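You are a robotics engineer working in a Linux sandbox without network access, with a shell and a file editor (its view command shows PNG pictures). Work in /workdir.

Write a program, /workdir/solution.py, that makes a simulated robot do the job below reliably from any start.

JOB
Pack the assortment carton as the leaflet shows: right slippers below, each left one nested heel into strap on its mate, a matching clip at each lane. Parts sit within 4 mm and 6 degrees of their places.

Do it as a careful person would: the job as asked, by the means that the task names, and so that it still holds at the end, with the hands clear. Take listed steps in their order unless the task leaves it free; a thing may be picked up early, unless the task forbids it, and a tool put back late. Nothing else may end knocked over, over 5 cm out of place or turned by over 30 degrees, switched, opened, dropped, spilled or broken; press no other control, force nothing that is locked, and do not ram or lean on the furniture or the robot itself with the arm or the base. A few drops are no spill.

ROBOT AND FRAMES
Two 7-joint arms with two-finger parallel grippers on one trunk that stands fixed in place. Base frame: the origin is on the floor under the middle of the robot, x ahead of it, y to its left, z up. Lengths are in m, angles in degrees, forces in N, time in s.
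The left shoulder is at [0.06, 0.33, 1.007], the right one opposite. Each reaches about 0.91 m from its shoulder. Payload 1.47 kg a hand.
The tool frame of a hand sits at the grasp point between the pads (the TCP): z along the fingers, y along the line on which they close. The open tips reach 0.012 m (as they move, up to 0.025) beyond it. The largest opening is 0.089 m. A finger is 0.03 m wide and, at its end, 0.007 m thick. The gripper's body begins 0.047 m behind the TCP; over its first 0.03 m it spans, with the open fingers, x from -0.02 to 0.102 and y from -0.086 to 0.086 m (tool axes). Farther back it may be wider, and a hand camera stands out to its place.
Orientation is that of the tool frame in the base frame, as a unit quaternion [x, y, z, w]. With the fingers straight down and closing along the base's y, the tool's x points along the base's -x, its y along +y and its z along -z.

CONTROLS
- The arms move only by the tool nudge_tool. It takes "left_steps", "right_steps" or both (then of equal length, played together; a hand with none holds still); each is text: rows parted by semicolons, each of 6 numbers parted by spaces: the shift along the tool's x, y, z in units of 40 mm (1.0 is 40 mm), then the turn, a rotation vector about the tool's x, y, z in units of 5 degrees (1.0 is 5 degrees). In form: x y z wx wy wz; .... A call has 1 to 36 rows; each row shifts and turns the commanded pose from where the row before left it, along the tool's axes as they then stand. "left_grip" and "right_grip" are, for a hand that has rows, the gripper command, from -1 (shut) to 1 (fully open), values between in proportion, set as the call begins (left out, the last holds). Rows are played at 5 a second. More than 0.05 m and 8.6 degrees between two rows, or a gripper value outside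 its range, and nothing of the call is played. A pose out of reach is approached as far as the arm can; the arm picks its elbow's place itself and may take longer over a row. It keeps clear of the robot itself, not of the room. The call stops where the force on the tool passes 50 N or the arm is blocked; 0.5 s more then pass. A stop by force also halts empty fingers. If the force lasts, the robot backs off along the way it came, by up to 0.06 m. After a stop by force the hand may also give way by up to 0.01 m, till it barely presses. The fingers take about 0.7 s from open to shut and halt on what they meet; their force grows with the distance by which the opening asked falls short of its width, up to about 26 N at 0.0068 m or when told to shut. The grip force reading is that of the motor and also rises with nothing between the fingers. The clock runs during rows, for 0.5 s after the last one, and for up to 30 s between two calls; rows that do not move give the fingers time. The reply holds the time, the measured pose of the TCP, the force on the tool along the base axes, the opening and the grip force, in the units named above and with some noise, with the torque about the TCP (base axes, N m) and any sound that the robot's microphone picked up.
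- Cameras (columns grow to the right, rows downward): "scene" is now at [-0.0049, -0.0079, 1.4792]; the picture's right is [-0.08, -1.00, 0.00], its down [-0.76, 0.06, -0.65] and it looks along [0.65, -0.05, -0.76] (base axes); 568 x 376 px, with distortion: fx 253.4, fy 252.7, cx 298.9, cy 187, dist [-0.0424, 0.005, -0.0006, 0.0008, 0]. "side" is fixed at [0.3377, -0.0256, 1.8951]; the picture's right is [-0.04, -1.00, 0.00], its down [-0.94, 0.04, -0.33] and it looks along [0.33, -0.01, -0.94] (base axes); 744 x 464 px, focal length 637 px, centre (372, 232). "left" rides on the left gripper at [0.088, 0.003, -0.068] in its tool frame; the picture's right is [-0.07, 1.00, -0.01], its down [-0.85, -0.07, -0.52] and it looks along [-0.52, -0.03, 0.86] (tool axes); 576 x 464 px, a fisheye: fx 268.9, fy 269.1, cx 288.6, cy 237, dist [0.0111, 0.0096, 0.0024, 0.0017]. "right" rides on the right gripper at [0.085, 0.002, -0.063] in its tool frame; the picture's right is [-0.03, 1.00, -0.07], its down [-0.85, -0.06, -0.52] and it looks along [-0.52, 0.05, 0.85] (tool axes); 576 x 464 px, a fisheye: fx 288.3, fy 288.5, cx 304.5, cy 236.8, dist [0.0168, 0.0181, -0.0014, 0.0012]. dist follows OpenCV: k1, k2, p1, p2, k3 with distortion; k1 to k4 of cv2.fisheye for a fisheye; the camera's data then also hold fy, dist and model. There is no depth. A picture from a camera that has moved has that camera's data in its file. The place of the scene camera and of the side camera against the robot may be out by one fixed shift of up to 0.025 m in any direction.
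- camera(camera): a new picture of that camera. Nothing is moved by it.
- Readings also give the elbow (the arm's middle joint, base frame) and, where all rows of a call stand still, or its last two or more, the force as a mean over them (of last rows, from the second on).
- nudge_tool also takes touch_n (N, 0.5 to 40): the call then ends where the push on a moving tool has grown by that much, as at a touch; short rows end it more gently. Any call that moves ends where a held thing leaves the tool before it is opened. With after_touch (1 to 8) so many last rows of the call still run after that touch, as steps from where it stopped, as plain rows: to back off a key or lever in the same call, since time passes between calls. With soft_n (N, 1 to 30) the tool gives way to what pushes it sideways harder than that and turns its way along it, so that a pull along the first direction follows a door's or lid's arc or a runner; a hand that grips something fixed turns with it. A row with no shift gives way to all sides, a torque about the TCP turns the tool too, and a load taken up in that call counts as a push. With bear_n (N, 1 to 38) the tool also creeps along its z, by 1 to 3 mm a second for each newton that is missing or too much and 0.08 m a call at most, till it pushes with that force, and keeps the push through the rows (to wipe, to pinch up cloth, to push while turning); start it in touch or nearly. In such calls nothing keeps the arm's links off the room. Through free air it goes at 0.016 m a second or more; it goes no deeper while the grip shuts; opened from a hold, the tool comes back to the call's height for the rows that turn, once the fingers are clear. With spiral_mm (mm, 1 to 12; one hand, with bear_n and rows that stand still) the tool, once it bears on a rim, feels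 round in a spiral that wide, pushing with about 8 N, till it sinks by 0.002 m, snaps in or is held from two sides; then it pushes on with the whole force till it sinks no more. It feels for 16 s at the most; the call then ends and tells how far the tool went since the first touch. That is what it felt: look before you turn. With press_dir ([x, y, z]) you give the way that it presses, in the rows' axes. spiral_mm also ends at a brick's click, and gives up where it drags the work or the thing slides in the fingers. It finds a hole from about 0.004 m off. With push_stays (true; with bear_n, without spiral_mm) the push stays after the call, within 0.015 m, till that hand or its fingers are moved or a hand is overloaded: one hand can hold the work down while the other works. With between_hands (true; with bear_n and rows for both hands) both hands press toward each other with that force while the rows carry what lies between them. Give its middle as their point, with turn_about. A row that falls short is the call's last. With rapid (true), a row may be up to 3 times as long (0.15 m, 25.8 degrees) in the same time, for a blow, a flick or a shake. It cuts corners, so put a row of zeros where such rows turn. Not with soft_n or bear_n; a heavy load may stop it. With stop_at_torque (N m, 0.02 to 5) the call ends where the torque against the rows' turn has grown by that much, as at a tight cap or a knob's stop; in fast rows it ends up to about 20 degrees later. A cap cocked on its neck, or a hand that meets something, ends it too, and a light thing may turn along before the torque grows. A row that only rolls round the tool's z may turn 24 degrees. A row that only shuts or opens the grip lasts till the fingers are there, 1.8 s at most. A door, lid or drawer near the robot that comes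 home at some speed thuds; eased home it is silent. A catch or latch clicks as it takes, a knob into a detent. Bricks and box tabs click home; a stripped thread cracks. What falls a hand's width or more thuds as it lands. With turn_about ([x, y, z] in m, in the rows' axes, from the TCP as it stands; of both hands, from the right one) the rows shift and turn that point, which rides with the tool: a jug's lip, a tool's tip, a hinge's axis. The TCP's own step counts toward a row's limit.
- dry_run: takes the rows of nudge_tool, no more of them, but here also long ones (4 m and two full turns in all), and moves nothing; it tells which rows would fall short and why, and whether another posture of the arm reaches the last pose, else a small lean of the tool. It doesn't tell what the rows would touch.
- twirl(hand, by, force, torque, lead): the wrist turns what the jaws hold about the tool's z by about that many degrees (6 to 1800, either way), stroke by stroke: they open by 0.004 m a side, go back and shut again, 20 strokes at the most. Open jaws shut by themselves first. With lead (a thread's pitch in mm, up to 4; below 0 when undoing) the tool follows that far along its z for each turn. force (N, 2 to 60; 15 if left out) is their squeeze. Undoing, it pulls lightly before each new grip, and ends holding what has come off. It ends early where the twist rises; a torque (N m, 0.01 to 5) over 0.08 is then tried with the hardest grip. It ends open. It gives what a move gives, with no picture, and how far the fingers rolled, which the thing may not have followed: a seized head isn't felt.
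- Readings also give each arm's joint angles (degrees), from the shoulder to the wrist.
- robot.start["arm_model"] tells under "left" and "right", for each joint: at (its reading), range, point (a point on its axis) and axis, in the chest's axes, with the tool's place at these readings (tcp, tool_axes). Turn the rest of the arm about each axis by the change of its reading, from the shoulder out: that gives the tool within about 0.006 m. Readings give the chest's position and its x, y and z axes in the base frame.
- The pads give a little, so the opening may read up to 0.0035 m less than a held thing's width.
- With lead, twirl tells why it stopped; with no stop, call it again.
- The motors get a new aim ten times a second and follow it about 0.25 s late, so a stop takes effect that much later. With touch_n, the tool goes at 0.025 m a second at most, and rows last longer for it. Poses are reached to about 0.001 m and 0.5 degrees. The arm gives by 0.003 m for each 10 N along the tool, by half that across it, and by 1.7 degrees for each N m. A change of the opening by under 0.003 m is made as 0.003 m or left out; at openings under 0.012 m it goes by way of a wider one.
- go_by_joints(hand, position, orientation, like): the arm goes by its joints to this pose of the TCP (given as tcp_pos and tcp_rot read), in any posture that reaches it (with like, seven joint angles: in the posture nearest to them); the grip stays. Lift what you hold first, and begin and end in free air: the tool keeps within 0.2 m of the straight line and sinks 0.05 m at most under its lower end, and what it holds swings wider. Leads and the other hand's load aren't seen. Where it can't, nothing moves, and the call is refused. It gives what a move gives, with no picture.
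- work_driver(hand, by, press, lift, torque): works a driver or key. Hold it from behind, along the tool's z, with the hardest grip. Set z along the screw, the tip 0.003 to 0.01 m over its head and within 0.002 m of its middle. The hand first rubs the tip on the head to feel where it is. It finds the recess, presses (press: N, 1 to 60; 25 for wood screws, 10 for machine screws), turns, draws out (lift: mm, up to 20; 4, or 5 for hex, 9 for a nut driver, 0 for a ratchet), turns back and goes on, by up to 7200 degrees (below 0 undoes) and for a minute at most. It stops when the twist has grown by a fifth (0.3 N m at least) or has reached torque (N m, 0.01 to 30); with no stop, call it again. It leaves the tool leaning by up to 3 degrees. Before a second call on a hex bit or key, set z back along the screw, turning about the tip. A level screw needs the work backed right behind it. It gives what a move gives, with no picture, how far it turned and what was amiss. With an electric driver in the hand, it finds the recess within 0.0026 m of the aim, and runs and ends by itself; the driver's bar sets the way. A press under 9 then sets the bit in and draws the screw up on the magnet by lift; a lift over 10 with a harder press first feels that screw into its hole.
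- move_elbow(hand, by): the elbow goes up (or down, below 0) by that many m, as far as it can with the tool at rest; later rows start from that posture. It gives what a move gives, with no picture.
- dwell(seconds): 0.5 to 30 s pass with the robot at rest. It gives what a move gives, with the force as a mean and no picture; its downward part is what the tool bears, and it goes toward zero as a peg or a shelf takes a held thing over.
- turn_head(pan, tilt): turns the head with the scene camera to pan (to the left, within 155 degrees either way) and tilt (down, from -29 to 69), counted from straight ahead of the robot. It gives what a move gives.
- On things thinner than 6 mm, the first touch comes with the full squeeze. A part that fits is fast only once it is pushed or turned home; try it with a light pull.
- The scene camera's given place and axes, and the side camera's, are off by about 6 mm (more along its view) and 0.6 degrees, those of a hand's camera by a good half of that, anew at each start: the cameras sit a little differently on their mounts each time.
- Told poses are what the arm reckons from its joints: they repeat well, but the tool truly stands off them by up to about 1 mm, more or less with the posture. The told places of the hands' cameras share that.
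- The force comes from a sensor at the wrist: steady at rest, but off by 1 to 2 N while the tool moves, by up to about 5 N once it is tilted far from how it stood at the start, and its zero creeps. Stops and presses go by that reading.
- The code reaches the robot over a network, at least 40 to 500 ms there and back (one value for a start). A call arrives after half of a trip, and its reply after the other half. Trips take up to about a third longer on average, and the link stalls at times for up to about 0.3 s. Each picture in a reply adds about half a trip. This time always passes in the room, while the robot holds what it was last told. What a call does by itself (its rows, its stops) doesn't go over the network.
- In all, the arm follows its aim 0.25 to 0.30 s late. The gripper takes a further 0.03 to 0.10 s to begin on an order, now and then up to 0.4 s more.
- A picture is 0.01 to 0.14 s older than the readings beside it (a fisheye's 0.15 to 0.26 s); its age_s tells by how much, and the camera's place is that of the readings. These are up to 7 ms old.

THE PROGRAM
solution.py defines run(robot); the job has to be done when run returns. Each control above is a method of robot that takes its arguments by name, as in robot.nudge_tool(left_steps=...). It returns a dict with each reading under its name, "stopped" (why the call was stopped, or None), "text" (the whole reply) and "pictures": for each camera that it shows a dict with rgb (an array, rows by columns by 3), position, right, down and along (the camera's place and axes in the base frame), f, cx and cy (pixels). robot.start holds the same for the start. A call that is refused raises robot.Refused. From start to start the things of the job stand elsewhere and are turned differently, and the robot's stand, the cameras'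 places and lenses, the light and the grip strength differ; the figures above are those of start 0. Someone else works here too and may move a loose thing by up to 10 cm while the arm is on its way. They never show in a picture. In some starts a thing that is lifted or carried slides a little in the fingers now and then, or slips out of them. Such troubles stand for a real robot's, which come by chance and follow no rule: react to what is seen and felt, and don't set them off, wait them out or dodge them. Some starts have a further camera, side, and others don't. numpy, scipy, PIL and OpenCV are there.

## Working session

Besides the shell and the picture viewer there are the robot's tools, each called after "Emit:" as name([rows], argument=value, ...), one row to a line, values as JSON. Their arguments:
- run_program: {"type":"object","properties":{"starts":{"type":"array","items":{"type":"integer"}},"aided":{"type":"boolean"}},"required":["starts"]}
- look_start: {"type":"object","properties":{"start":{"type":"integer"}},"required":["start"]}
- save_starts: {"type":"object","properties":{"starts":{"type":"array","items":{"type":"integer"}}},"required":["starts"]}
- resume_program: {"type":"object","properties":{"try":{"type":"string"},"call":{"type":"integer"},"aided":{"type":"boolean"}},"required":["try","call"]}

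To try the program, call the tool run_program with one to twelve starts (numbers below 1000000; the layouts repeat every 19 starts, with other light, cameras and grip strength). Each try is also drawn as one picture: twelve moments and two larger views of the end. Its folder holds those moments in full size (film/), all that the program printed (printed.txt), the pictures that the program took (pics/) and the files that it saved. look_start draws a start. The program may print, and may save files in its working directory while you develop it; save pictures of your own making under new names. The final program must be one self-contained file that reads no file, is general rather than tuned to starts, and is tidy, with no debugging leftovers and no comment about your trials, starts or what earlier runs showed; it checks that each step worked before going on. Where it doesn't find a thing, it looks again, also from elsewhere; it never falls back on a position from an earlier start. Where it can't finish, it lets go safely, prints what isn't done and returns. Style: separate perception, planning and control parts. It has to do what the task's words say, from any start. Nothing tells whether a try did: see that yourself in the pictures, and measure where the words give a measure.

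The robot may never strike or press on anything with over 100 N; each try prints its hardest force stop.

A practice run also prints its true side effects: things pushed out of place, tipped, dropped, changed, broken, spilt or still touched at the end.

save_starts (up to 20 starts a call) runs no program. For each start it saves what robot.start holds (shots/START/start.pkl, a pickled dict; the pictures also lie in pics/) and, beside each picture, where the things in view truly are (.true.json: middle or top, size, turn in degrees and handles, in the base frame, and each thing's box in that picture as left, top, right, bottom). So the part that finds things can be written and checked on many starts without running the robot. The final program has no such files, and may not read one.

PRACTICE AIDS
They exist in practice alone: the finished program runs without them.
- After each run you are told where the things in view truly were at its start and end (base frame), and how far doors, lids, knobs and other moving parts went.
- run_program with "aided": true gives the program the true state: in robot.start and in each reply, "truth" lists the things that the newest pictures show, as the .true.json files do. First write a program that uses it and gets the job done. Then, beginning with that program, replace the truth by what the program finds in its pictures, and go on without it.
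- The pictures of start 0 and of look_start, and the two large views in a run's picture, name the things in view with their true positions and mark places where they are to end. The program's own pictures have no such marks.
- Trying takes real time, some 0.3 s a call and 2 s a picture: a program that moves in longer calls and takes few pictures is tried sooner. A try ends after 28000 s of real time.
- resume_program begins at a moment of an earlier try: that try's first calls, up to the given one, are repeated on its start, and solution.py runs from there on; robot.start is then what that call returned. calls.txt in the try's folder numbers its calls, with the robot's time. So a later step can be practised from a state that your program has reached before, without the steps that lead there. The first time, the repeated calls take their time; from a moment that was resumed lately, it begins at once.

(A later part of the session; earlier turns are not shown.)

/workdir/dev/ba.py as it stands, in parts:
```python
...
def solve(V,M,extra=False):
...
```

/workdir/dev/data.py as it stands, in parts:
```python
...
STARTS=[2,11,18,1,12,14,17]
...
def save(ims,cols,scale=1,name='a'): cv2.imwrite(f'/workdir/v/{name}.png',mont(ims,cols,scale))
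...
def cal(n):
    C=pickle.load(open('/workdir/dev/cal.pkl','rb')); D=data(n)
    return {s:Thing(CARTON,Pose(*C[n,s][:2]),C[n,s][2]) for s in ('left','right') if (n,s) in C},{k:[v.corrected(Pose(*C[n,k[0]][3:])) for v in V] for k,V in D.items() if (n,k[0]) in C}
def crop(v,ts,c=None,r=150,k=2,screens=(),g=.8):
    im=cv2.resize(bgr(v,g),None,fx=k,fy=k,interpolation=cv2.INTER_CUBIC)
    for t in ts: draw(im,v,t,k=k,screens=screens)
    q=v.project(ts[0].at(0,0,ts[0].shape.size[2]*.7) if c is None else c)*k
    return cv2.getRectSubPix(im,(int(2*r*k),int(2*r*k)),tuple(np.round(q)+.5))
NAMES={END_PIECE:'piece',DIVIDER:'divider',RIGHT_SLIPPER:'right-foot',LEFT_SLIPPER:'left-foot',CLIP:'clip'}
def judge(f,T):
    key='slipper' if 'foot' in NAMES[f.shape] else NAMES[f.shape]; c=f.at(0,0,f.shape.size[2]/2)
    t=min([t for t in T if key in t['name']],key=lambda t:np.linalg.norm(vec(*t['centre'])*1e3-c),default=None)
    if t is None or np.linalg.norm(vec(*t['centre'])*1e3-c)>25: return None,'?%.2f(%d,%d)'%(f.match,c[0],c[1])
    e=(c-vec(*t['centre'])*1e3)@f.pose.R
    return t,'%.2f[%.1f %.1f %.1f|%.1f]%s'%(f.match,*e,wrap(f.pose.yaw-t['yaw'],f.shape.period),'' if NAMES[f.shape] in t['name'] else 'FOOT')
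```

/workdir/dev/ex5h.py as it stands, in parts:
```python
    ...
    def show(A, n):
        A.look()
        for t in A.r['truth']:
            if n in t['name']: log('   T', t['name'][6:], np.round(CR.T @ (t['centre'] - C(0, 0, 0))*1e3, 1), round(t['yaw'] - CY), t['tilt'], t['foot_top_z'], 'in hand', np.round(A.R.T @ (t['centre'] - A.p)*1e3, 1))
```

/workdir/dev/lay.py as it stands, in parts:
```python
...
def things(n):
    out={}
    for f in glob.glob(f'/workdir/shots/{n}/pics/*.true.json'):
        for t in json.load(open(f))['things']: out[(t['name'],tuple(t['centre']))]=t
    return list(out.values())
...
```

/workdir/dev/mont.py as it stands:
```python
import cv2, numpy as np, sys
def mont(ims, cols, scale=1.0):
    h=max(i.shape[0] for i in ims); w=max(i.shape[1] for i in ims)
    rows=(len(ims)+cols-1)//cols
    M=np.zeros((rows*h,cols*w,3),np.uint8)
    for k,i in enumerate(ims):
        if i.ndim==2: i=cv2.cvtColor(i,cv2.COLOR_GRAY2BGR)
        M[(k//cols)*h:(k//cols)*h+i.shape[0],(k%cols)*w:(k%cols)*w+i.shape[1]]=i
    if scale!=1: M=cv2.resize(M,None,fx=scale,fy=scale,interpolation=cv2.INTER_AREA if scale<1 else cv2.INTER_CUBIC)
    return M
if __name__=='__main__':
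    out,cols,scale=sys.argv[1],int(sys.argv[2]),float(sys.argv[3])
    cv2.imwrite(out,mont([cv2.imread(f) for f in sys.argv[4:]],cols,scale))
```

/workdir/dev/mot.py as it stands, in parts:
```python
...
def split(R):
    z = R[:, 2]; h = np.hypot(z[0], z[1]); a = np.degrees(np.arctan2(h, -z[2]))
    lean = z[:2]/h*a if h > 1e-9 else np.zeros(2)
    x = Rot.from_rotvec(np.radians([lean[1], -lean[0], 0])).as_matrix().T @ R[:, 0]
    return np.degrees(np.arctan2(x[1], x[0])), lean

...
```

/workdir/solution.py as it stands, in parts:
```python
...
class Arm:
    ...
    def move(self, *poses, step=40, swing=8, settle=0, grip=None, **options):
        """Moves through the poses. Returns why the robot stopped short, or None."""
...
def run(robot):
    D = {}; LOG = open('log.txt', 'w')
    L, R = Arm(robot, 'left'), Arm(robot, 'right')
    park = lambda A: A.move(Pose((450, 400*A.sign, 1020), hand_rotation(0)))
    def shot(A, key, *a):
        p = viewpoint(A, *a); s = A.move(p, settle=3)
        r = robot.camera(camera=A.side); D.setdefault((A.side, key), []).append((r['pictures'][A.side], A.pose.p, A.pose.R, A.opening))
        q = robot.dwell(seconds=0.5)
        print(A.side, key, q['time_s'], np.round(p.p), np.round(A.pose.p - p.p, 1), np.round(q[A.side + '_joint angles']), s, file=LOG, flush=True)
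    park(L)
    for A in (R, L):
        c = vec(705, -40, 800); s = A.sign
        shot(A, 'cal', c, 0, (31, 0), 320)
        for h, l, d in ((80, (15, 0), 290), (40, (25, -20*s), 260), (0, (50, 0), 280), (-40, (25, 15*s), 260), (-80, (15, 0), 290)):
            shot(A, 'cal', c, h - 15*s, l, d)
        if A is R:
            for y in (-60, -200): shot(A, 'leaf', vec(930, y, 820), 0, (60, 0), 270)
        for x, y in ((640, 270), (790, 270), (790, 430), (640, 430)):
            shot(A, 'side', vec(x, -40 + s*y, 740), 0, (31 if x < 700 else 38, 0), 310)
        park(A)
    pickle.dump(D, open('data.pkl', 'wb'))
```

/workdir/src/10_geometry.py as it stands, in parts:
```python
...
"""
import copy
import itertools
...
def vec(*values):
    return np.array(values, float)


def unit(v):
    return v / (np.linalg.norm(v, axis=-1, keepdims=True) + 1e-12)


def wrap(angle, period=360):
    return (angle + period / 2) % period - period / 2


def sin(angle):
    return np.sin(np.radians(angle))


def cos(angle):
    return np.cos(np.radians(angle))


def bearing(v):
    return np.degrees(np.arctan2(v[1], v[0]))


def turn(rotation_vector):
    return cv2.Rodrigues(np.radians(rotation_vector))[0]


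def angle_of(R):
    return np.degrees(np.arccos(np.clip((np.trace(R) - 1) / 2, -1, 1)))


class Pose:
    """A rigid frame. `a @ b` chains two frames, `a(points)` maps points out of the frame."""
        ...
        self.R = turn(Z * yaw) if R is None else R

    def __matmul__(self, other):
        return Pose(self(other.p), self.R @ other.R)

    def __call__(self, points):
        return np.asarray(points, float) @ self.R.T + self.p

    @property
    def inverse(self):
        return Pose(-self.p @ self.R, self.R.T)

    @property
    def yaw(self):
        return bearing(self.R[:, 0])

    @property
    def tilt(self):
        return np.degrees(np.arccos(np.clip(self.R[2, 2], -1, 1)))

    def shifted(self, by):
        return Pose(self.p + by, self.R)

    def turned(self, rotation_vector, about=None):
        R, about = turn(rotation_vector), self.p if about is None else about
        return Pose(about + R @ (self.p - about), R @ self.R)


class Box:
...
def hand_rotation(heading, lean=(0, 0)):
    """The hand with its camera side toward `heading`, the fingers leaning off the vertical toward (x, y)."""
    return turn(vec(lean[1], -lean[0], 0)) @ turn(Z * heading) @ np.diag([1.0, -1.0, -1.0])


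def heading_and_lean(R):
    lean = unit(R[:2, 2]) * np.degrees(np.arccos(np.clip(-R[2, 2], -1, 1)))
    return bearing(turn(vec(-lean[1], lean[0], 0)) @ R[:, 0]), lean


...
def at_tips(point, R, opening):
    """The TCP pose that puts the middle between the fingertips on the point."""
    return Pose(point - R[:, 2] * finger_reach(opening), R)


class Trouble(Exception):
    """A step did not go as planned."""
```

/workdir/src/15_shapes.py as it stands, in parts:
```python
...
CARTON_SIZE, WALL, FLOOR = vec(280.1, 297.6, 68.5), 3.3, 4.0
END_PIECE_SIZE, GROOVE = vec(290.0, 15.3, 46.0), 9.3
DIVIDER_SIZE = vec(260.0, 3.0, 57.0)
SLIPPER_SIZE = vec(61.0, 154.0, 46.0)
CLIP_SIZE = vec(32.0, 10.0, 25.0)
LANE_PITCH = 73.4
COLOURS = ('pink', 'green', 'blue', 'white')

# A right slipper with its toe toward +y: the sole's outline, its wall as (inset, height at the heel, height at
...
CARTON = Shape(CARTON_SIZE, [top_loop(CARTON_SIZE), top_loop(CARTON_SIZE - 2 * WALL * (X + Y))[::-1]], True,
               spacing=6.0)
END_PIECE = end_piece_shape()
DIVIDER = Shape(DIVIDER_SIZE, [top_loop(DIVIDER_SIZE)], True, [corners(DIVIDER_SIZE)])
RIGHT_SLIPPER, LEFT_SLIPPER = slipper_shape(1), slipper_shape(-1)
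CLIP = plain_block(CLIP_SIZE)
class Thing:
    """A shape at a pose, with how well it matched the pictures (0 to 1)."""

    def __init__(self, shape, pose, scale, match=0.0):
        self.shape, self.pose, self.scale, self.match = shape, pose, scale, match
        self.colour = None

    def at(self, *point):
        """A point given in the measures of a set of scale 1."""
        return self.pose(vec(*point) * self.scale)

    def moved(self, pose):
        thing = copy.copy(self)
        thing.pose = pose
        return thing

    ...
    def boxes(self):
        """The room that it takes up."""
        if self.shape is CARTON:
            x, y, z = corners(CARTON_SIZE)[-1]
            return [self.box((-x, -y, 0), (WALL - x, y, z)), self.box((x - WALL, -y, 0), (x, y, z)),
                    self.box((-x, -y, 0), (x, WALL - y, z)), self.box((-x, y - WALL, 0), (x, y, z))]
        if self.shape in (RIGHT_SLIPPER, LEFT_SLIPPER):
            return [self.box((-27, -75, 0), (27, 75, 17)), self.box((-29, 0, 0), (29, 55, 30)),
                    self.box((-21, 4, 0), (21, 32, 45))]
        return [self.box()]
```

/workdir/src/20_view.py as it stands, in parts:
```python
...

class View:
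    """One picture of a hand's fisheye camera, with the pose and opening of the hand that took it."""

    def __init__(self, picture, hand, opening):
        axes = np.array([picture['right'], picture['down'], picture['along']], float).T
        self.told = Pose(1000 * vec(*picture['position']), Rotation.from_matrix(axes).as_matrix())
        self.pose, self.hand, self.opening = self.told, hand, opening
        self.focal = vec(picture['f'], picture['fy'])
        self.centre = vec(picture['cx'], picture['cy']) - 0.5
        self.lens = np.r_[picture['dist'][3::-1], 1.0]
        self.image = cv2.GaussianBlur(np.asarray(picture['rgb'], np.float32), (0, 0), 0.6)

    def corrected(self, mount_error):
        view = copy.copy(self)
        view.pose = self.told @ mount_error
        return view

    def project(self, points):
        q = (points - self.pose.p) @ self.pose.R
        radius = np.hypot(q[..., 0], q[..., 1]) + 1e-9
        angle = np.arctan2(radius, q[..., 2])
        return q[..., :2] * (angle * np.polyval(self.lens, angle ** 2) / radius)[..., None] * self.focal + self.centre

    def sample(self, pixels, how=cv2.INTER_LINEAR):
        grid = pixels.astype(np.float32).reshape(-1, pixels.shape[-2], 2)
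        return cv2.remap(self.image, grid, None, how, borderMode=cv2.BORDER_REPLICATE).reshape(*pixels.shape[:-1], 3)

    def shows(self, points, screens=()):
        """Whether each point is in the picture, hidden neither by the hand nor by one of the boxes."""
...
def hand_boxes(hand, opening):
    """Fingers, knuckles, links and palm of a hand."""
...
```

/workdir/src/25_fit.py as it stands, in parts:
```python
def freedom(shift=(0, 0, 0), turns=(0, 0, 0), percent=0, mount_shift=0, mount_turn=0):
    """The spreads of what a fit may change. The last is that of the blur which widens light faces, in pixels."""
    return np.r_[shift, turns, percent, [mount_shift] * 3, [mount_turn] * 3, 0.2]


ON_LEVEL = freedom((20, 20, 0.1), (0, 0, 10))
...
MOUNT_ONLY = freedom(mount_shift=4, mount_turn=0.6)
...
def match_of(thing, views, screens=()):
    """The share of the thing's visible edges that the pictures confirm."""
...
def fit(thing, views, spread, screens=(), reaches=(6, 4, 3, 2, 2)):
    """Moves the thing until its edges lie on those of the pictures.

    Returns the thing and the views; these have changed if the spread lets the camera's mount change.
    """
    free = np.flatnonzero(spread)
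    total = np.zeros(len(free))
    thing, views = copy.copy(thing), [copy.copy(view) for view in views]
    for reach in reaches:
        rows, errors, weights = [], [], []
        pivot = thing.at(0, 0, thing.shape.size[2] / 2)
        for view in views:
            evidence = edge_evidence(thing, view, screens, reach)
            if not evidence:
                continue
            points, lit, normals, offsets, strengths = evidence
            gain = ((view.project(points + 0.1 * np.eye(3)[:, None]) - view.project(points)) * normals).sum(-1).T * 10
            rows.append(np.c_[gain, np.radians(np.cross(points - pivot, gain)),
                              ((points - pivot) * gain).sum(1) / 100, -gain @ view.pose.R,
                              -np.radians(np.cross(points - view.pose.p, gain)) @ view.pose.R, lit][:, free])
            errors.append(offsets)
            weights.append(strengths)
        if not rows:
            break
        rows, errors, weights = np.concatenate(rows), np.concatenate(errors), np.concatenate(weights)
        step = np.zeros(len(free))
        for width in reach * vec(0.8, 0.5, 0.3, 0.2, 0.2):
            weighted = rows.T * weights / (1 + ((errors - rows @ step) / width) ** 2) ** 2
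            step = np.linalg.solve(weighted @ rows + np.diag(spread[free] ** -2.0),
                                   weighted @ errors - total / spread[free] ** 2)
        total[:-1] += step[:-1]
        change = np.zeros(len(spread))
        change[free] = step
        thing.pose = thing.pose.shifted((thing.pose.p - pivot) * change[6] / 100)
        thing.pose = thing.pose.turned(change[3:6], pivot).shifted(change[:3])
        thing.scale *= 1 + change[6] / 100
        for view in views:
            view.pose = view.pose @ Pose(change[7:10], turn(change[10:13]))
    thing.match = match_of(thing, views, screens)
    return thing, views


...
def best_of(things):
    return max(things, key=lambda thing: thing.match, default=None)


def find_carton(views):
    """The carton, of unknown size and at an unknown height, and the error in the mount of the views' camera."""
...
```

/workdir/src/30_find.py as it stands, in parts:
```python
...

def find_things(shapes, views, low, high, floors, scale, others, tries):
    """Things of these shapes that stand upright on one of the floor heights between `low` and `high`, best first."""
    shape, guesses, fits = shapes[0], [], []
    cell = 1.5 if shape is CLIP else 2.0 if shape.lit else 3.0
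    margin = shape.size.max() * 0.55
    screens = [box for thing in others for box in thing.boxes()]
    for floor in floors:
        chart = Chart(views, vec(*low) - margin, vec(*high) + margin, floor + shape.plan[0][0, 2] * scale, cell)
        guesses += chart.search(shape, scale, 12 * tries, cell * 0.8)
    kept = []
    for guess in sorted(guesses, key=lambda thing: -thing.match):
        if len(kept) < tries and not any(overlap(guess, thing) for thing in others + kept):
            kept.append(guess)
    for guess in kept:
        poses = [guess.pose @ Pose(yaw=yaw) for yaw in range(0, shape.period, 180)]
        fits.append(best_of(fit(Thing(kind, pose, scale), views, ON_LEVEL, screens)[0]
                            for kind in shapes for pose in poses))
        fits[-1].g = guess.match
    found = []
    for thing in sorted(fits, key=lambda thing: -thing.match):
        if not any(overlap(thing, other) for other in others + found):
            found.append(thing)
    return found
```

```bash
cd /workdir && cat >> src/30_find.py <<'E'


def tint(colours):
    """The median colour without its brightness: the logarithms of red and of blue against green."""
    logs = np.log(np.reshape(colours, (-1, 3)) + 4)
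    return np.median(logs[:, ::2] - logs[:, 1:2], axis=0)


def tints_of(thing, views, screens=()):
    """The tint of the thing's upper side in each view that shows it."""
    height = {CARTON: FLOOR, RIGHT_SLIPPER: FOOTBED, LEFT_SLIPPER: FOOTBED}.get(thing.shape, thing.shape.size[2])
    spots = np.array([thing.at(*(thing.shape.size[:2] * share), height)
                      for share in itertools.product(np.linspace(-0.3, 0.3, 7), repeat=2)])
    shown = [(view, spots[view.shows(spots, screens)]) for view in views]
    return np.array([tint(view.sample(view.project(points))) - view.cast
                     for view, points in shown if len(points) > 15]).reshape(-1, 2)


def read_leaflet(view):
    """The tints of the lanes, from left to right, in the leaflet's picture from above; None if it doesn't show."""
    u, v = np.meshgrid(np.linspace(-1.2, 1.2, 720), np.linspace(-0.9, 0.9, 540))
    picture = view.sample(view.project(view.pose(np.dstack([u, v, np.ones_like(u)]))))
    light = picture.min(-1)
    best, best_contrast = None, 0.25
    for share in (0.85, 0.7, 0.55):
        ink = cv2.morphologyEx((light < share * np.percentile(light, 92)).astype(np.uint8), cv2.MORPH_OPEN,
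                               np.ones((5, 5)))
        for contour in cv2.findContours(ink, cv2.RETR_LIST, cv2.CHAIN_APPROX_SIMPLE)[0]:
            quad = np.float32([contour[np.argmax(contour[:, 0] @ way), 0]
                               for way in ((-1, -1), (1, -1), (1, 1), (-1, 1))])
            area = cv2.contourArea(quad)
            if area < 1500 or abs(cv2.contourArea(contour) / area - 1) > 0.12:
                continue
            warp = cv2.getPerspectiveTransform(quad, np.float32([(0, 0), (100, 0), (100, 100), (0, 100)]))
            panel = cv2.warpPerspective(picture, warp, (100, 100))
            lanes = np.stack([panel[:, middle - 4:middle + 4] for middle in (13, 38, 62, 87)])
            profile = np.log(lanes.mean((2, 3)) + 4)
            straps = np.maximum(profile[:, 23:31].mean(1), profile[:, 69:77].mean(1))
            contrast = (profile[:, 40:60].mean(1) - straps).min()
            tints = np.array([tint(lane[40:60]) for lane in lanes]) - view.cast
            distinct = min(np.linalg.norm(a - b) for a, b in itertools.combinations(tints, 2)) > 0.08
            if distinct and contrast > best_contrast:
                best, best_contrast = tints, contrast
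    print('%.2f' % best_contrast, end=' ')
    return best
E
sed -i 's/^SLIPPER_SIZE = vec(61.0, 154.0, 46.0)/SLIPPER_SIZE, FOOTBED = vec(61.0, 154.0, 46.0), 14.0/' src/15_shapes.py
sed -i 's/^        self.focal = vec/        self.cast = np.zeros(2)\n        self.focal = vec/' src/20_view.py
cd dev; cat > t4.py <<'E'
from data import *
I=lambda a:' '.join(str(np.round(np.array(a)*100).astype(int).tolist()).replace(',','').split())
for n in STARTS:
    c,D=cal(n); T=things(n)
    for s in c:
        k=c[s]; a=tints_of(k,D[s,'cal']+D[s,'side'],k.boxes()); cast=np.median(a[:6],0); print(n,s[0],'carton',I(cast),I(a[6:]-cast),I(a[:6].std(0)),end=' ')
        for V in [D[q] for q in D if q[0]==s]:
            for v in V: v.cast=cast
        for t in sorted(T,key=lambda t:t['name']):
            if (t['centre'][1]>0)!=(s=='left') or not('slip' in t['name'] or 'clip' in t['name']): continue
            f=Thing(CLIP if 'clip' in t['name'] else RIGHT_SLIPPER,Pose(np.r_[vec(*t['centre'][:2])*1e3,k.pose.p[2]],yaw=t['yaw']),k.scale); a=tints_of(f,D[s,'side'])
            print(t['name'].replace('small ','')[0]+('c' if f.shape is CLIP else ''),I(np.median(a,0)),int(100*np.linalg.norm(a-np.median(a,0),axis=1).max()),end='; ')
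        print()
        if s=='right':
            for v in D[s,'leaf']+D[s,'cal'][3:4]: r=read_leaflet(v); print(None if r is None else I(r),end=' ')
            print()
E
python t4.py
```

```text
2 l carton [12 -30] [[0 0] [1 0] [0 -1] [0 -1]] [0 0] b [-45 54] 2; g [-36 17] 2; p [8 40] 0; w [-17 34] 0; 
2 r carton [15 -20] [[1 -1] [4 -2] [0 0] [0 -1]] [0 0] bc [-38 42] 10; gc [-28 16] 4; pc [4 31] 5; b [-47 43] 1; g [-32 10] 1; p [5 34] 1; w [-17 26] 0; 
0.67 [[13 28] [-33 6] [-43 48] [-16 23]] 0.65 [[13 27] [-33 6] [-43 49] [-16 23]] 0.62 [[12 27] [-32 6] [-42 47] [-15 23]] 
11 l carton [25 -35] [[-1 1] [0 0]] [1 0] b [-45 62] 1; g [-36 19] 0; p [9 38] 0; w [-18 36] 0; 
11 r carton [18 -33] [[1 -1] [2 -1] [0 0] [-1 0]] [0 0] bc [-42 48] 3; gc [-30 19] 9; pc [-3 35] 6; b [-47 54] 0; g [-34 17] 1; p [5 35] 3; w [-19 32] 0; 
0.65 [[10 32] [-33 10] [-43 51] [-17 27]] 0.65 [[10 32] [-33 10] [-43 51] [-17 28]] 0.64 [[10 32] [-33 10] [-43 50] [-17 28]] 
18 l carton [11 -31] [[0 0] [0 0] [0 0] [0 0]] [0 0] b [-41 46] 1; g [-31 11] 0; g [-31 10] 1; w [-16 26] 0; 
18 r carton [18 -16] [[1 -1] [3 -2] [0 0] [0 0]] [0 0] bc [-31 35] 7; gc [-30 10] 2; pc [3 25] 1; b [-40 41] 1; p [4 29] 1; p [4 29] 2; w [-16 25] 0; 
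0.68 [[14 27] [-32 2] [-42 44] [-15 21]] 0.66 [[14 27] [-32 3] [-43 45] [-15 21]] 0.57 [[12 26] [-32 2] [-43 42] [-15 21]] 
1 l carton [20 -23] [[0 0] [0 0] [-1 0] [-1 0]] [0 0] b [-52 49] 1; g [-41 4] 0; p [0 26] 3; w [-23 23] 0; 
12 l carton [19 -37] [[-1 1] [0 1] [-1 1] [-1 1]] [1 1] g [-31 9] 0; p [5 31] 2; w [-18 26] 3; w [-18 26] 3; 
12 r carton [16 -41] [[-1 1] [-1 1]] [2 1] bc [-40 48] 1; gc [-32 14] 3; pc [-3 30] 6; b [-47 49] 2; b [-47 49] 1; g [-35 12] 0; p [7 34] 4; 
0.71 [[13 28] [-35 4] [-47 49] [-17 24]] 0.68 [[14 28] [-35 4] [-47 49] [-16 24]] 0.65 [[13 29] [-34 5] [-47 49] [-16 24]] 
14 l carton [20 -26] [[-1 1] [0 0] [-2 1] [-2 1]] [1 0] b [-43 51] 1; p [5 30] 0; w [-19 27] 0; w [-19 27] 0; 
17 l carton [13 -37] [[-1 0] [-1 0]] [0 0] b [-50 58] 2; g [-36 15] 0; p [9 40] 2; w [-18 34] 0; 
17 r carton [18 -26] [[1 -1] [0 0] [0 0] [0 0]] [0 0] bc [-36 39] 18; gc [-28 14] 5; pc [-3 31] 5; b [-47 43] 2; g [-32 13] 1; p [5 35] 4; w [-18 28] 0; 
0.63 [[12 30] [-33 6] [-45 47] [-15 24]] 0.65 [[13 30] [-33 5] [-45 47] [-15 24]] 0.25 None 
```

```bash
cd /workdir && python - <<'E'
p='src/30_find.py'; s=open(p).read()
a=s.index("    for guess in kept:"); b=s.index("    found = []")
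s=s[:a]+'''    for guess in kept:
        poses = [Pose(np.r_[guess.pose.p[:2], floor], yaw=guess.pose.yaw + yaw)
                 for yaw in range(0, shape.period, 180) for floor in floors]
        thing = best_of(fit(Thing(kind, pose, scale), views, ON_LEVEL, screens)[0] for kind in shapes for pose in poses)
        fits.append(slid_into_place(thing, views, screens) if shape is DIVIDER and thing.match > 0.3 else thing)
'''+s[b:]
s=s.replace('''def find_things(''','''def slid_into_place(thing, views, screens):
    """A long thin thing matches nearly as well when it is off along its length, so all such places are tried."""
    places = [thing.moved(thing.pose @ Pose(X * by)) for by in range(-100, 101, 8)]
    ranked = sorted(places, key=lambda place: -match_of(place, views, screens))
    return best_of(fit(place, views, ON_LEVEL, screens)[0] for place in [thing] + ranked[:2])


def find_things(''').replace("np.linspace(-0.3, 0.3, 7)","np.linspace(-0.2, 0.2, 7)")
open(p,'w').write(s)
E
cd dev; cat > t5.py <<'E'
from data import *
I=lambda a:' '.join(str(np.round(np.array(a)*100).astype(int).tolist()).replace(',','').split())
ims=[]
for n in STARTS:
    c,D=cal(n); T=things(n)
    for s in c:
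        V=D[s,'side']; k=c[s]; z=k.pose.p[2]; sg=1 if s=='left' else -1; others=[k]; cast=np.median(tints_of(k,D[s,'cal'],k.boxes()),0)
        for v in V: v.cast=cast
        ys=sorted((k.pose.p[1]+sg*150,k.pose.p[1]+sg*520))
        F=find_things((DIVIDER,) if sg>0 else (END_PIECE,),V,(490,ys[0]),(950,ys[1]),[z,z+5*k.scale] if sg>0 else [z],k.scale,others,5); others+=[f for f in F if f.match>.5]
        if n==11 and sg>0: print(*[judge(f,T)[1] for f in F]); ims+=[crop(v,F[:3],c=vec(720,160,780),r=170,k=1.4) for v in V]
        for f in find_things((CLIP,),V,(490,ys[0]),(950,ys[1]),[z],k.scale,others,8):
            if f.match>.5 and judge(f,T)[0] is None:
                a=tints_of(f,V,[b for o in others for b in o.boxes()]); u=fit(f,V,UPRIGHT,k.boxes())[0]
                print(n,s[0],judge(f,T)[1],k.pose.inverse(f.pose.p)[:2].round(),I(a),'%.2f dz%.1f'%(u.match,u.pose.p[2]-z))
                if (n,s) in ((1,'left'),(18,'left')): ims+=[crop(v,[f],r=47.6,k=5,screens=k.boxes()) for v in V]
save(ims,4)
E
python t5.py
```

```text
2 l ?0.74(675,104) [-41. 211.] [] 0.34 dz-13.2
2 l ?0.54(559,64) [-152.  159.] [[-13 30] [-14 29]] 0.58 dz-4.5
2 r ?0.78(692,-388) [  28. -278.] [[-17 25] [-18 27] [-15 20] [-16 25]] 0.79 dz0.4
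2 r ?0.54(804,-295) [ 130. -173.] [[-43 45] [-42 44]] 0.51 dz5.6
0.73[1.4 -0.4 0.7|-0.5] 0.65[1.4 -0.5 0.6|0.5] 0.64[0.7 -0.3 0.6|0.0] ?0.26(537,250) ?0.00(683,66)
11 r ?0.72(635,-346) [ -34. -277.] [[-19 32] [-20 33] [-17 30] [-16 29]] 0.73 dz0.8
11 r ?0.51(553,-312) [-118. -248.] [[-29 47]] 0.56 dz3.3
18 l ?0.61(553,99) [-146.  154.] [[-12 30]] 0.63 dz-2.6
18 r ?0.74(669,-339) [  11. -272.] [[-15 25] [-16 25] [-14 21]] 0.75 dz-0.8
18 r ?0.52(672,-329) [  13. -262.] [[-25 34] [-22 31] [-8 3]] 0.53 dz-0.8
12 r ?0.75(672,-260) [ -46. -300.] [[-19 30] [-20 32] [-20 31] [-16 36]] 0.77 dz0.8
12 r ?0.62(565,-119) [-144. -153.] [[-15 41] [-15 37]] 0.58 dz-0.4
12 r ?0.56(785,-192) [  71. -239.] [[-31 57] [-14 26]] 0.39 dz5.5
17 l ?0.55(584,59) [-145.  147.] [[-17 34] [-17 35]] 0.48 dz-4.4
17 r ?0.69(709,-443) [  47. -334.] [[-17 27] [-16 26] [-17 27]] 0.78 dz-2.2
```

View /workdir/v/a.png

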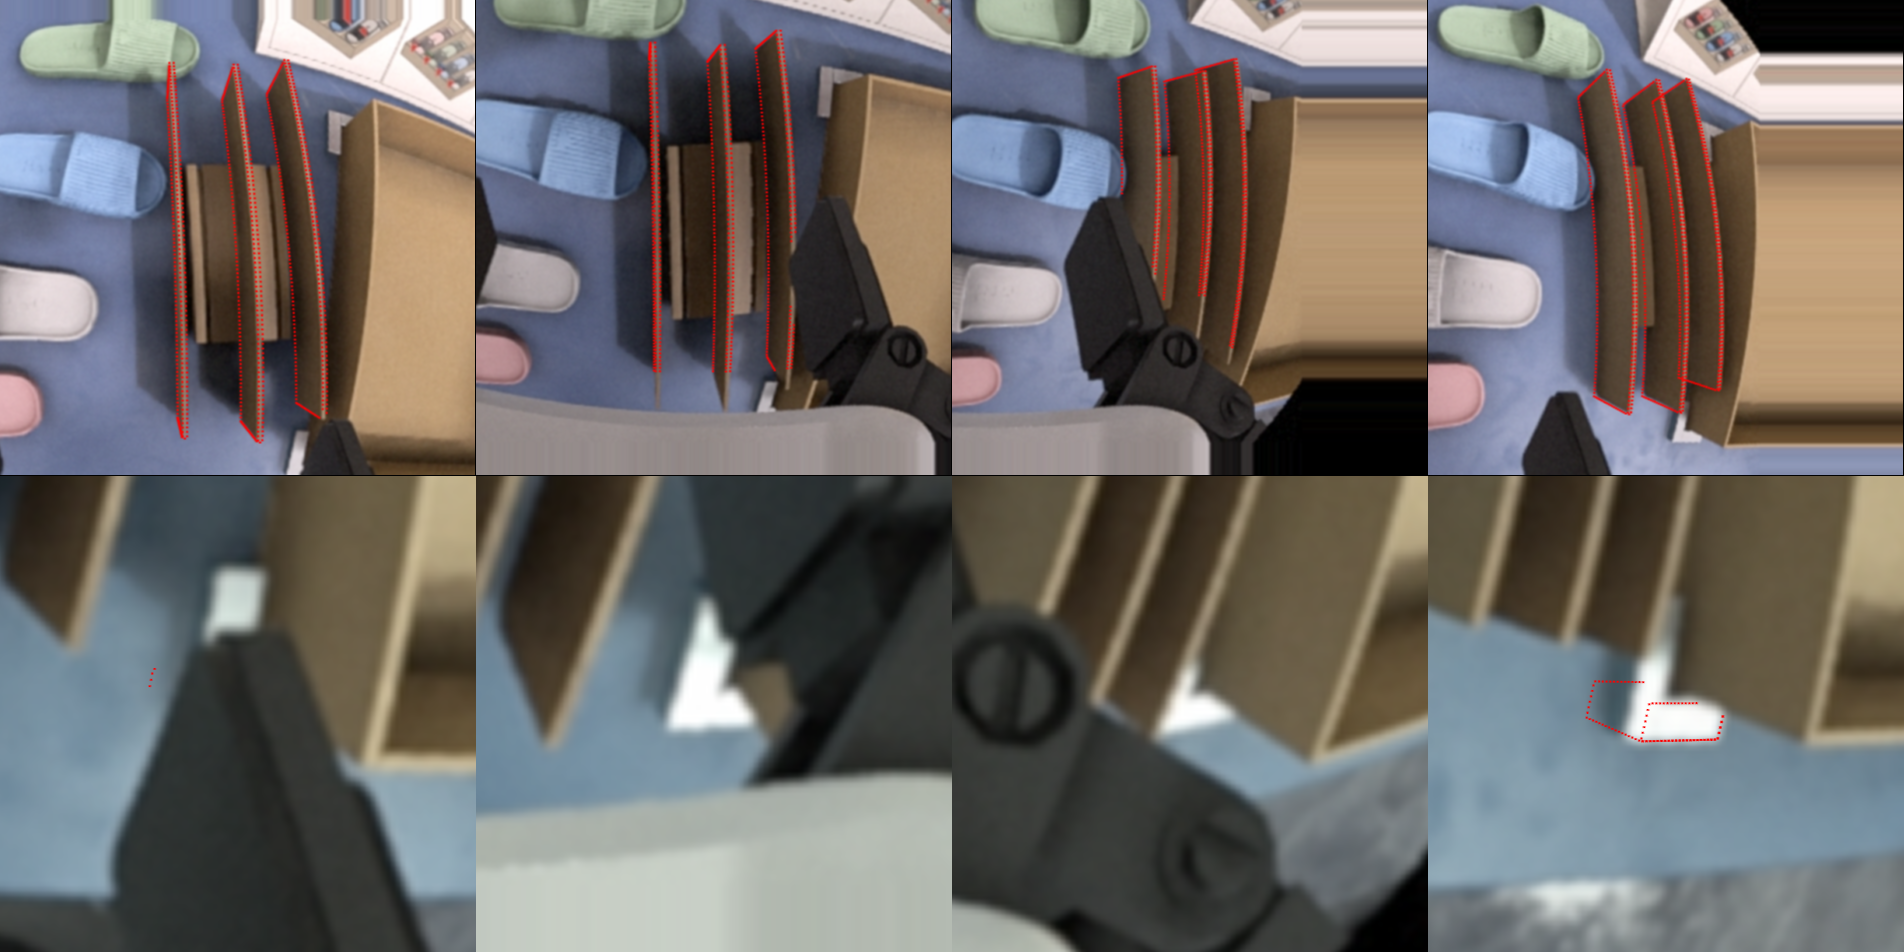

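```bash
cd /workdir && python - <<'E'
p='src/30_find.py'; s=open(p).read()
s=s.replace("    print('%.2f' % best_contrast, end=' ')\n","")
s=s.replace('''    """The tints of the lanes, from left to right, in the leaflet's picture from above; None if it doesn't show."""
    u, v = np.meshgrid(np.linspace(-1.2, 1.2, 720), np.linspace(-0.9, 0.9, 540))
    picture = view.sample(view.project(view.pose(np.dstack([u, v, np.ones_like(u)]))))
''','''    """Finds the leaflet's picture of the packed carton from above.

    Returns the lanes' tints from left to right and the rays to the picture's corners, or None.
    """
    u, v = np.meshgrid(np.linspace(-1.2, 1.2, 720), np.linspace(-0.9, 0.9, 540))
    rays = np.dstack([u, v, np.ones_like(u)]) @ view.pose.R.T
    picture = view.sample(view.project(view.pose.p + rays))
''').replace("best, best_contrast = tints, contrast","best, best_contrast = (tints, unit(rays[tuple(quad.astype(int).T[::-1])])), contrast")
s+='''

def leaflet_box(eyes, corner_rays):
    """The room that the leaflet takes up, from where its lower right picture is seen to be."""
    across = np.eye(3) - np.einsum('vci,vcj->vcij', corner_rays, corner_rays)
    a, b, c, d = np.linalg.solve(across.sum(0), np.einsum('vcij,vj->ci', across, eyes)[..., None])[..., 0]
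    right = unit((b + c - a - d) * (1, 1, 0))
    normal = unit(np.cross(right, a + b - c - d))
    pose = Pose((a + b + c + d) / 4, np.c_[right, np.cross(normal, right), normal])
    return Box(pose, (-390, -75, -12), (68, 270, 2))


def refit(thing, views, spread, screens, shifts):
    """Fits from several starting points, for a thing that may have shifted."""
    starts = [thing.moved(thing.pose.shifted(by)) for by in shifts]
    return best_of(fit(start, views, spread, screens)[0] for start in starts)


def around(radius):
    return [vec(0, 0, 0)] + [radius * vec(cos(a), sin(a), 0) for a in range(0, 360, 60)]


class Bench:
    """What is known of the carton, the leaflet and the parts."""

    def __init__(self, carton):
        self.carton, self.scale, self.table = carton, carton.scale, carton.pose.p[2]
        self.parts, self.leaflet, self.lane_tints = [], None, None

    def boxes(self, *but):
        return [box for thing in [self.carton] + self.parts if thing not in but for box in thing.boxes()]

    def local(self, point):
        """The point in the carton's frame, in the measures of a set of scale 1."""
        return self.carton.pose.inverse(point) / self.scale

    def area_of(self, thing):
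        """0 in the carton, 1 to its left, -1 to its right."""
        where = self.local(thing.pose.p)[:2]
        return 0 if np.all(abs(where) < CARTON_SIZE[:2] / 2 + 4) else int(np.sign(where[1]))

    def take_leaflet(self, views):
        """Takes the lanes' colours from the leaflet, if two of the views agree on them."""
        reads = [(view.pose.p,) + read for view, read in zip(views, map(read_leaflet, views)) if read]
        for (eye_a, tints_a, rays_a), (eye_b, tints_b, rays_b) in itertools.combinations(reads, 2):
            if abs(tints_a - tints_b).max() < 0.08:
                self.lane_tints = (tints_a + tints_b) / 2
                self.leaflet = leaflet_box(np.array([eye_a, eye_b]), np.array([rays_a, rays_b]))
                return True
        return False

    def lane_by_colour(self, thing, views, screens):
        """The lane whose colour the thing has, or None. Things are a little paler than their print."""
        tints = tints_of(thing, views, screens)
        if not len(tints):
            return None
        middle = self.lane_tints.mean(0)
        misses = np.linalg.norm(middle + 0.75 * (self.lane_tints - middle) + PRINT_SHIFT - np.median(tints, 0), axis=1)
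        return int(np.argmin(misses)) if misses.min() < 0.22 else None

    def take_stock(self, views, area, low, high):
        """Replaces what is known of the parts in an area beside the carton by what the views show."""
        found = [thing for thing in self.parts if self.area_of(thing) != area]
        for shapes, floors, tries in (((END_PIECE,), [0], 4), ((DIVIDER,), [0, RACK_FLOOR], 5), (SLIPPERS, [0], 8),
                                      ((CLIP,), [0], 10)):
            others = [self.carton] + found
            screens = [box for thing in others for box in thing.boxes()]
            floors = self.table + self.scale * vec(*floors)
            for thing in find_things(shapes, views, low, high, floors, self.scale, others, tries):
                beyond_corner = abs(self.local(thing.pose.p))[:2] - CARTON_SIZE[:2] / 2
                on_bracket = beyond_corner.max() < 15 and beyond_corner.min() > -40
                if thing.match < SEEN or self.area_of(thing) != area or on_bracket:
                    continue
                if not thing.shape.lit:
                    thing.lane = self.lane_by_colour(thing, views, screens)
                if thing.shape.lit or thing.lane is not None:
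                    found.append(thing)
        self.parts = sorted_out(found)

    def track_carton(self, views, radius=0):
        """Follows the carton, which has some play between its brackets, with all that is in it."""
        inside = [thing for thing in self.parts if self.area_of(thing) == 0]
        shifts = around(radius) if radius else [vec(0, 0, 0)]
        carton = refit(self.carton, views, ON_LEVEL, self.boxes(self.carton), shifts)
        note('carton', '%.2f' % carton.match, carton.pose.p - self.carton.pose.p, '%.2f' % (carton.pose.yaw - self.carton.pose.yaw))  #dev
        if carton.match > SEEN and np.linalg.norm(carton.pose.p - self.carton.pose.p) < 2 * radius + 3:
            for thing in inside:
                thing.pose = carton.pose @ self.carton.pose.inverse @ thing.pose
            self.carton.pose = carton.pose

    def track(self, part, views, radius=3, spread=ON_LEVEL):
        """Follows a part that should be about where it was. Returns whether it was found there."""
        screens = self.boxes(part)
        found = refit(part, views, spread, screens, around(radius))
        if part.shape is DIVIDER and self.area_of(part):
            found = slid_into_place(found, views, screens)
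        note('track', name(part), '%.2f' % found.match, (found.pose.p - part.pose.p) @ part.pose.R, versus(found, views[-1]))  #dev
        if found.match < SEEN:
            return False
        part.pose, part.match = found.pose, found.match
        return True


def sorted_out(things):
    """Keeps the best matches of as many things as a set has."""
    kept = []
    for thing in sorted(things, key=lambda thing: -thing.match):
        alike = sum(other.shape is thing.shape and other.lane == thing.lane for other in kept)
        if alike < {END_PIECE: 2, DIVIDER: 3}.get(thing.shape, 1):
            kept.append(thing)
    return kept
'''
open(p,'w').write(s)
p='src/15_shapes.py'; s=open(p).read()
s=s.replace("self.colour = None","self.lane = None").replace("COLOURS = ('pink', 'green', 'blue', 'white')\n","RACK_FLOOR = 5.0\n").replace("RIGHT_SLIPPER, LEFT_SLIPPER = slipper","SLIPPERS = RIGHT_SLIPPER, LEFT_SLIPPER = slipper").replace("self.shape in (RIGHT_SLIPPER, LEFT_SLIPPER)","self.shape in SLIPPERS")
open(p,'w').write(s)
p='src/20_view.py'; s=open(p).read()
s=s.replace("class View:","SEEN = 0.45                     # the least match at which a thing counts as seen\nPRINT_SHIFT = vec(-0.03, 0.04)  # the tint of a thing against that of its print on the leaflet's warm paper\n\n\nclass View:")
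open(p,'w').write(s)
p='src/25_fit.py'; s=open(p).read()
s=s.replace("""rows.append(np.c_[gain, np.radians(np.cross(points - pivot, gain)),""","""rows.append(np.c_[gain @ axes, np.radians(np.cross(points - pivot, gain)) @ axes,""")
s=s.replace("pivot = thing.at(0, 0, thing.shape.size[2] / 2)","pivot, axes = thing.middle, thing.pose.R").replace("turned(change[3:6], pivot).shifted(change[:3])","turned(axes @ change[3:6], pivot).shifted(axes @ change[:3])")
s=s.replace('"""The spreads of what a fit may change. The last is that of the blur which widens light faces, in pixels."""','"""The spreads of what a fit may change, along the thing\'s axes. The last is the blur that widens light faces."""')
open(p,'w').write(s)
p='src/15_shapes.py'; s=open(p).read()
s=s.replace("    def moved(self, pose):","    @property\n    def middle(self):\n        return self.at(0, 0, self.shape.size[2] / 2)\n\n    def moved(self, pose):")
open(p,'w').write(s)
E
cat > src/40_plan.py <<'E'


# ======================================================================================================
# Planning
# ======================================================================================================

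SLIPPER_OFFSET = 32.8  # from the carton's middle, along the lane
NEST_HEIGHT = 21.0     # the left slipper's underside, on the rim of its mate's sole
CLIP_SLOT = 16.0
STRAP_MIDDLE, STRAP_REAR = 29.7, 5.0


class Place:
    """Where a part belongs, in the carton's frame."""

    def __init__(self, name, shape, lane, point, yaw):
        self.name, self.shape, self.lane, self.point, self.yaw = name, shape, lane, vec(*point), yaw

    def pose(self, bench, offset=(0, 0, 0), yaw=0):
        return bench.carton.pose @ Pose((self.point + offset) * bench.scale, yaw=self.yaw + yaw)

    def takes(self, part):
        return part.shape is self.shape and part.lane == self.lane

    def error(self, bench, part):
        """How far the part is from this place, and by what angle it is turned."""
        wanted = part.moved(self.pose(bench))
        angle = min(angle_of(wanted.pose.R.T @ part.pose.R @ turn(Z * yaw)) for yaw in (0, part.shape.period))
        return np.linalg.norm(part.middle - wanted.middle), angle

    def holds(self, bench, part, distance=3.5, angle=5.0):
        return self.takes(part) and np.all(np.less(self.error(bench, part), (distance, angle)))


def packing_list():
    """The leaflet's steps, in their order. Lanes count from the left."""
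    end = CARTON_SIZE[0] / 2 - WALL - END_PIECE_SIZE[1] / 2
    places = [Place('far end piece', END_PIECE, None, (end, 0, FLOOR), -90),
              Place('near end piece', END_PIECE, None, (-end, 0, FLOOR), 90)]
    for name, k in (('right', -1), ('middle', 0), ('left', 1)):
        places.append(Place(f'{name} divider', DIVIDER, None, (0, k * LANE_PITCH, FLOOR), 0))
    for name, shape, x, z, yaw in (('right slipper', RIGHT_SLIPPER, SLIPPER_OFFSET, FLOOR, -90),
                                   ('left slipper', LEFT_SLIPPER, -SLIPPER_OFFSET, NEST_HEIGHT, 90),
                                   ('clip', CLIP, (WALL - CARTON_SIZE[0]) / 2, CARTON_SIZE[2] - CLIP_SLOT, 90)):
        for lane in range(4):
            places.append(Place(f'{name} of lane {lane + 1}', shape, lane, (x, (1.5 - lane) * LANE_PITCH, z), yaw))
    return places


class Reach:
    """What one arm can reach."""

    def __init__(self, sign):
        self.shoulder = vec(60, 330 * sign, 1007)

    def azimuth(self, point):
        return bearing(point - self.shoulder)

    def outward(self, point):
        return unit((point - self.shoulder) * (1, 1, 0))

    def slack(self, pose):
        """How much farther the arm could stretch with its TCP at this pose."""
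        wrist = (pose((0, 0, -247)) - self.shoulder) @ pose.R
        return 649 - np.hypot(wrist[2], np.hypot(*wrist[:2]) - 76)

    def twist(self, pose):
        """How far the hand's camera side is turned from pointing away from the shoulder."""
        return wrap(heading_and_lean(pose.R)[0] - self.azimuth(pose.p))

    def covers(self, pose, slack=6):
        return self.slack(pose) > slack and abs(self.twist(pose)) < 142

    def nearest(self, pose):
        """The pose, drawn toward the shoulder as far as is needed."""
        for _ in range(150):
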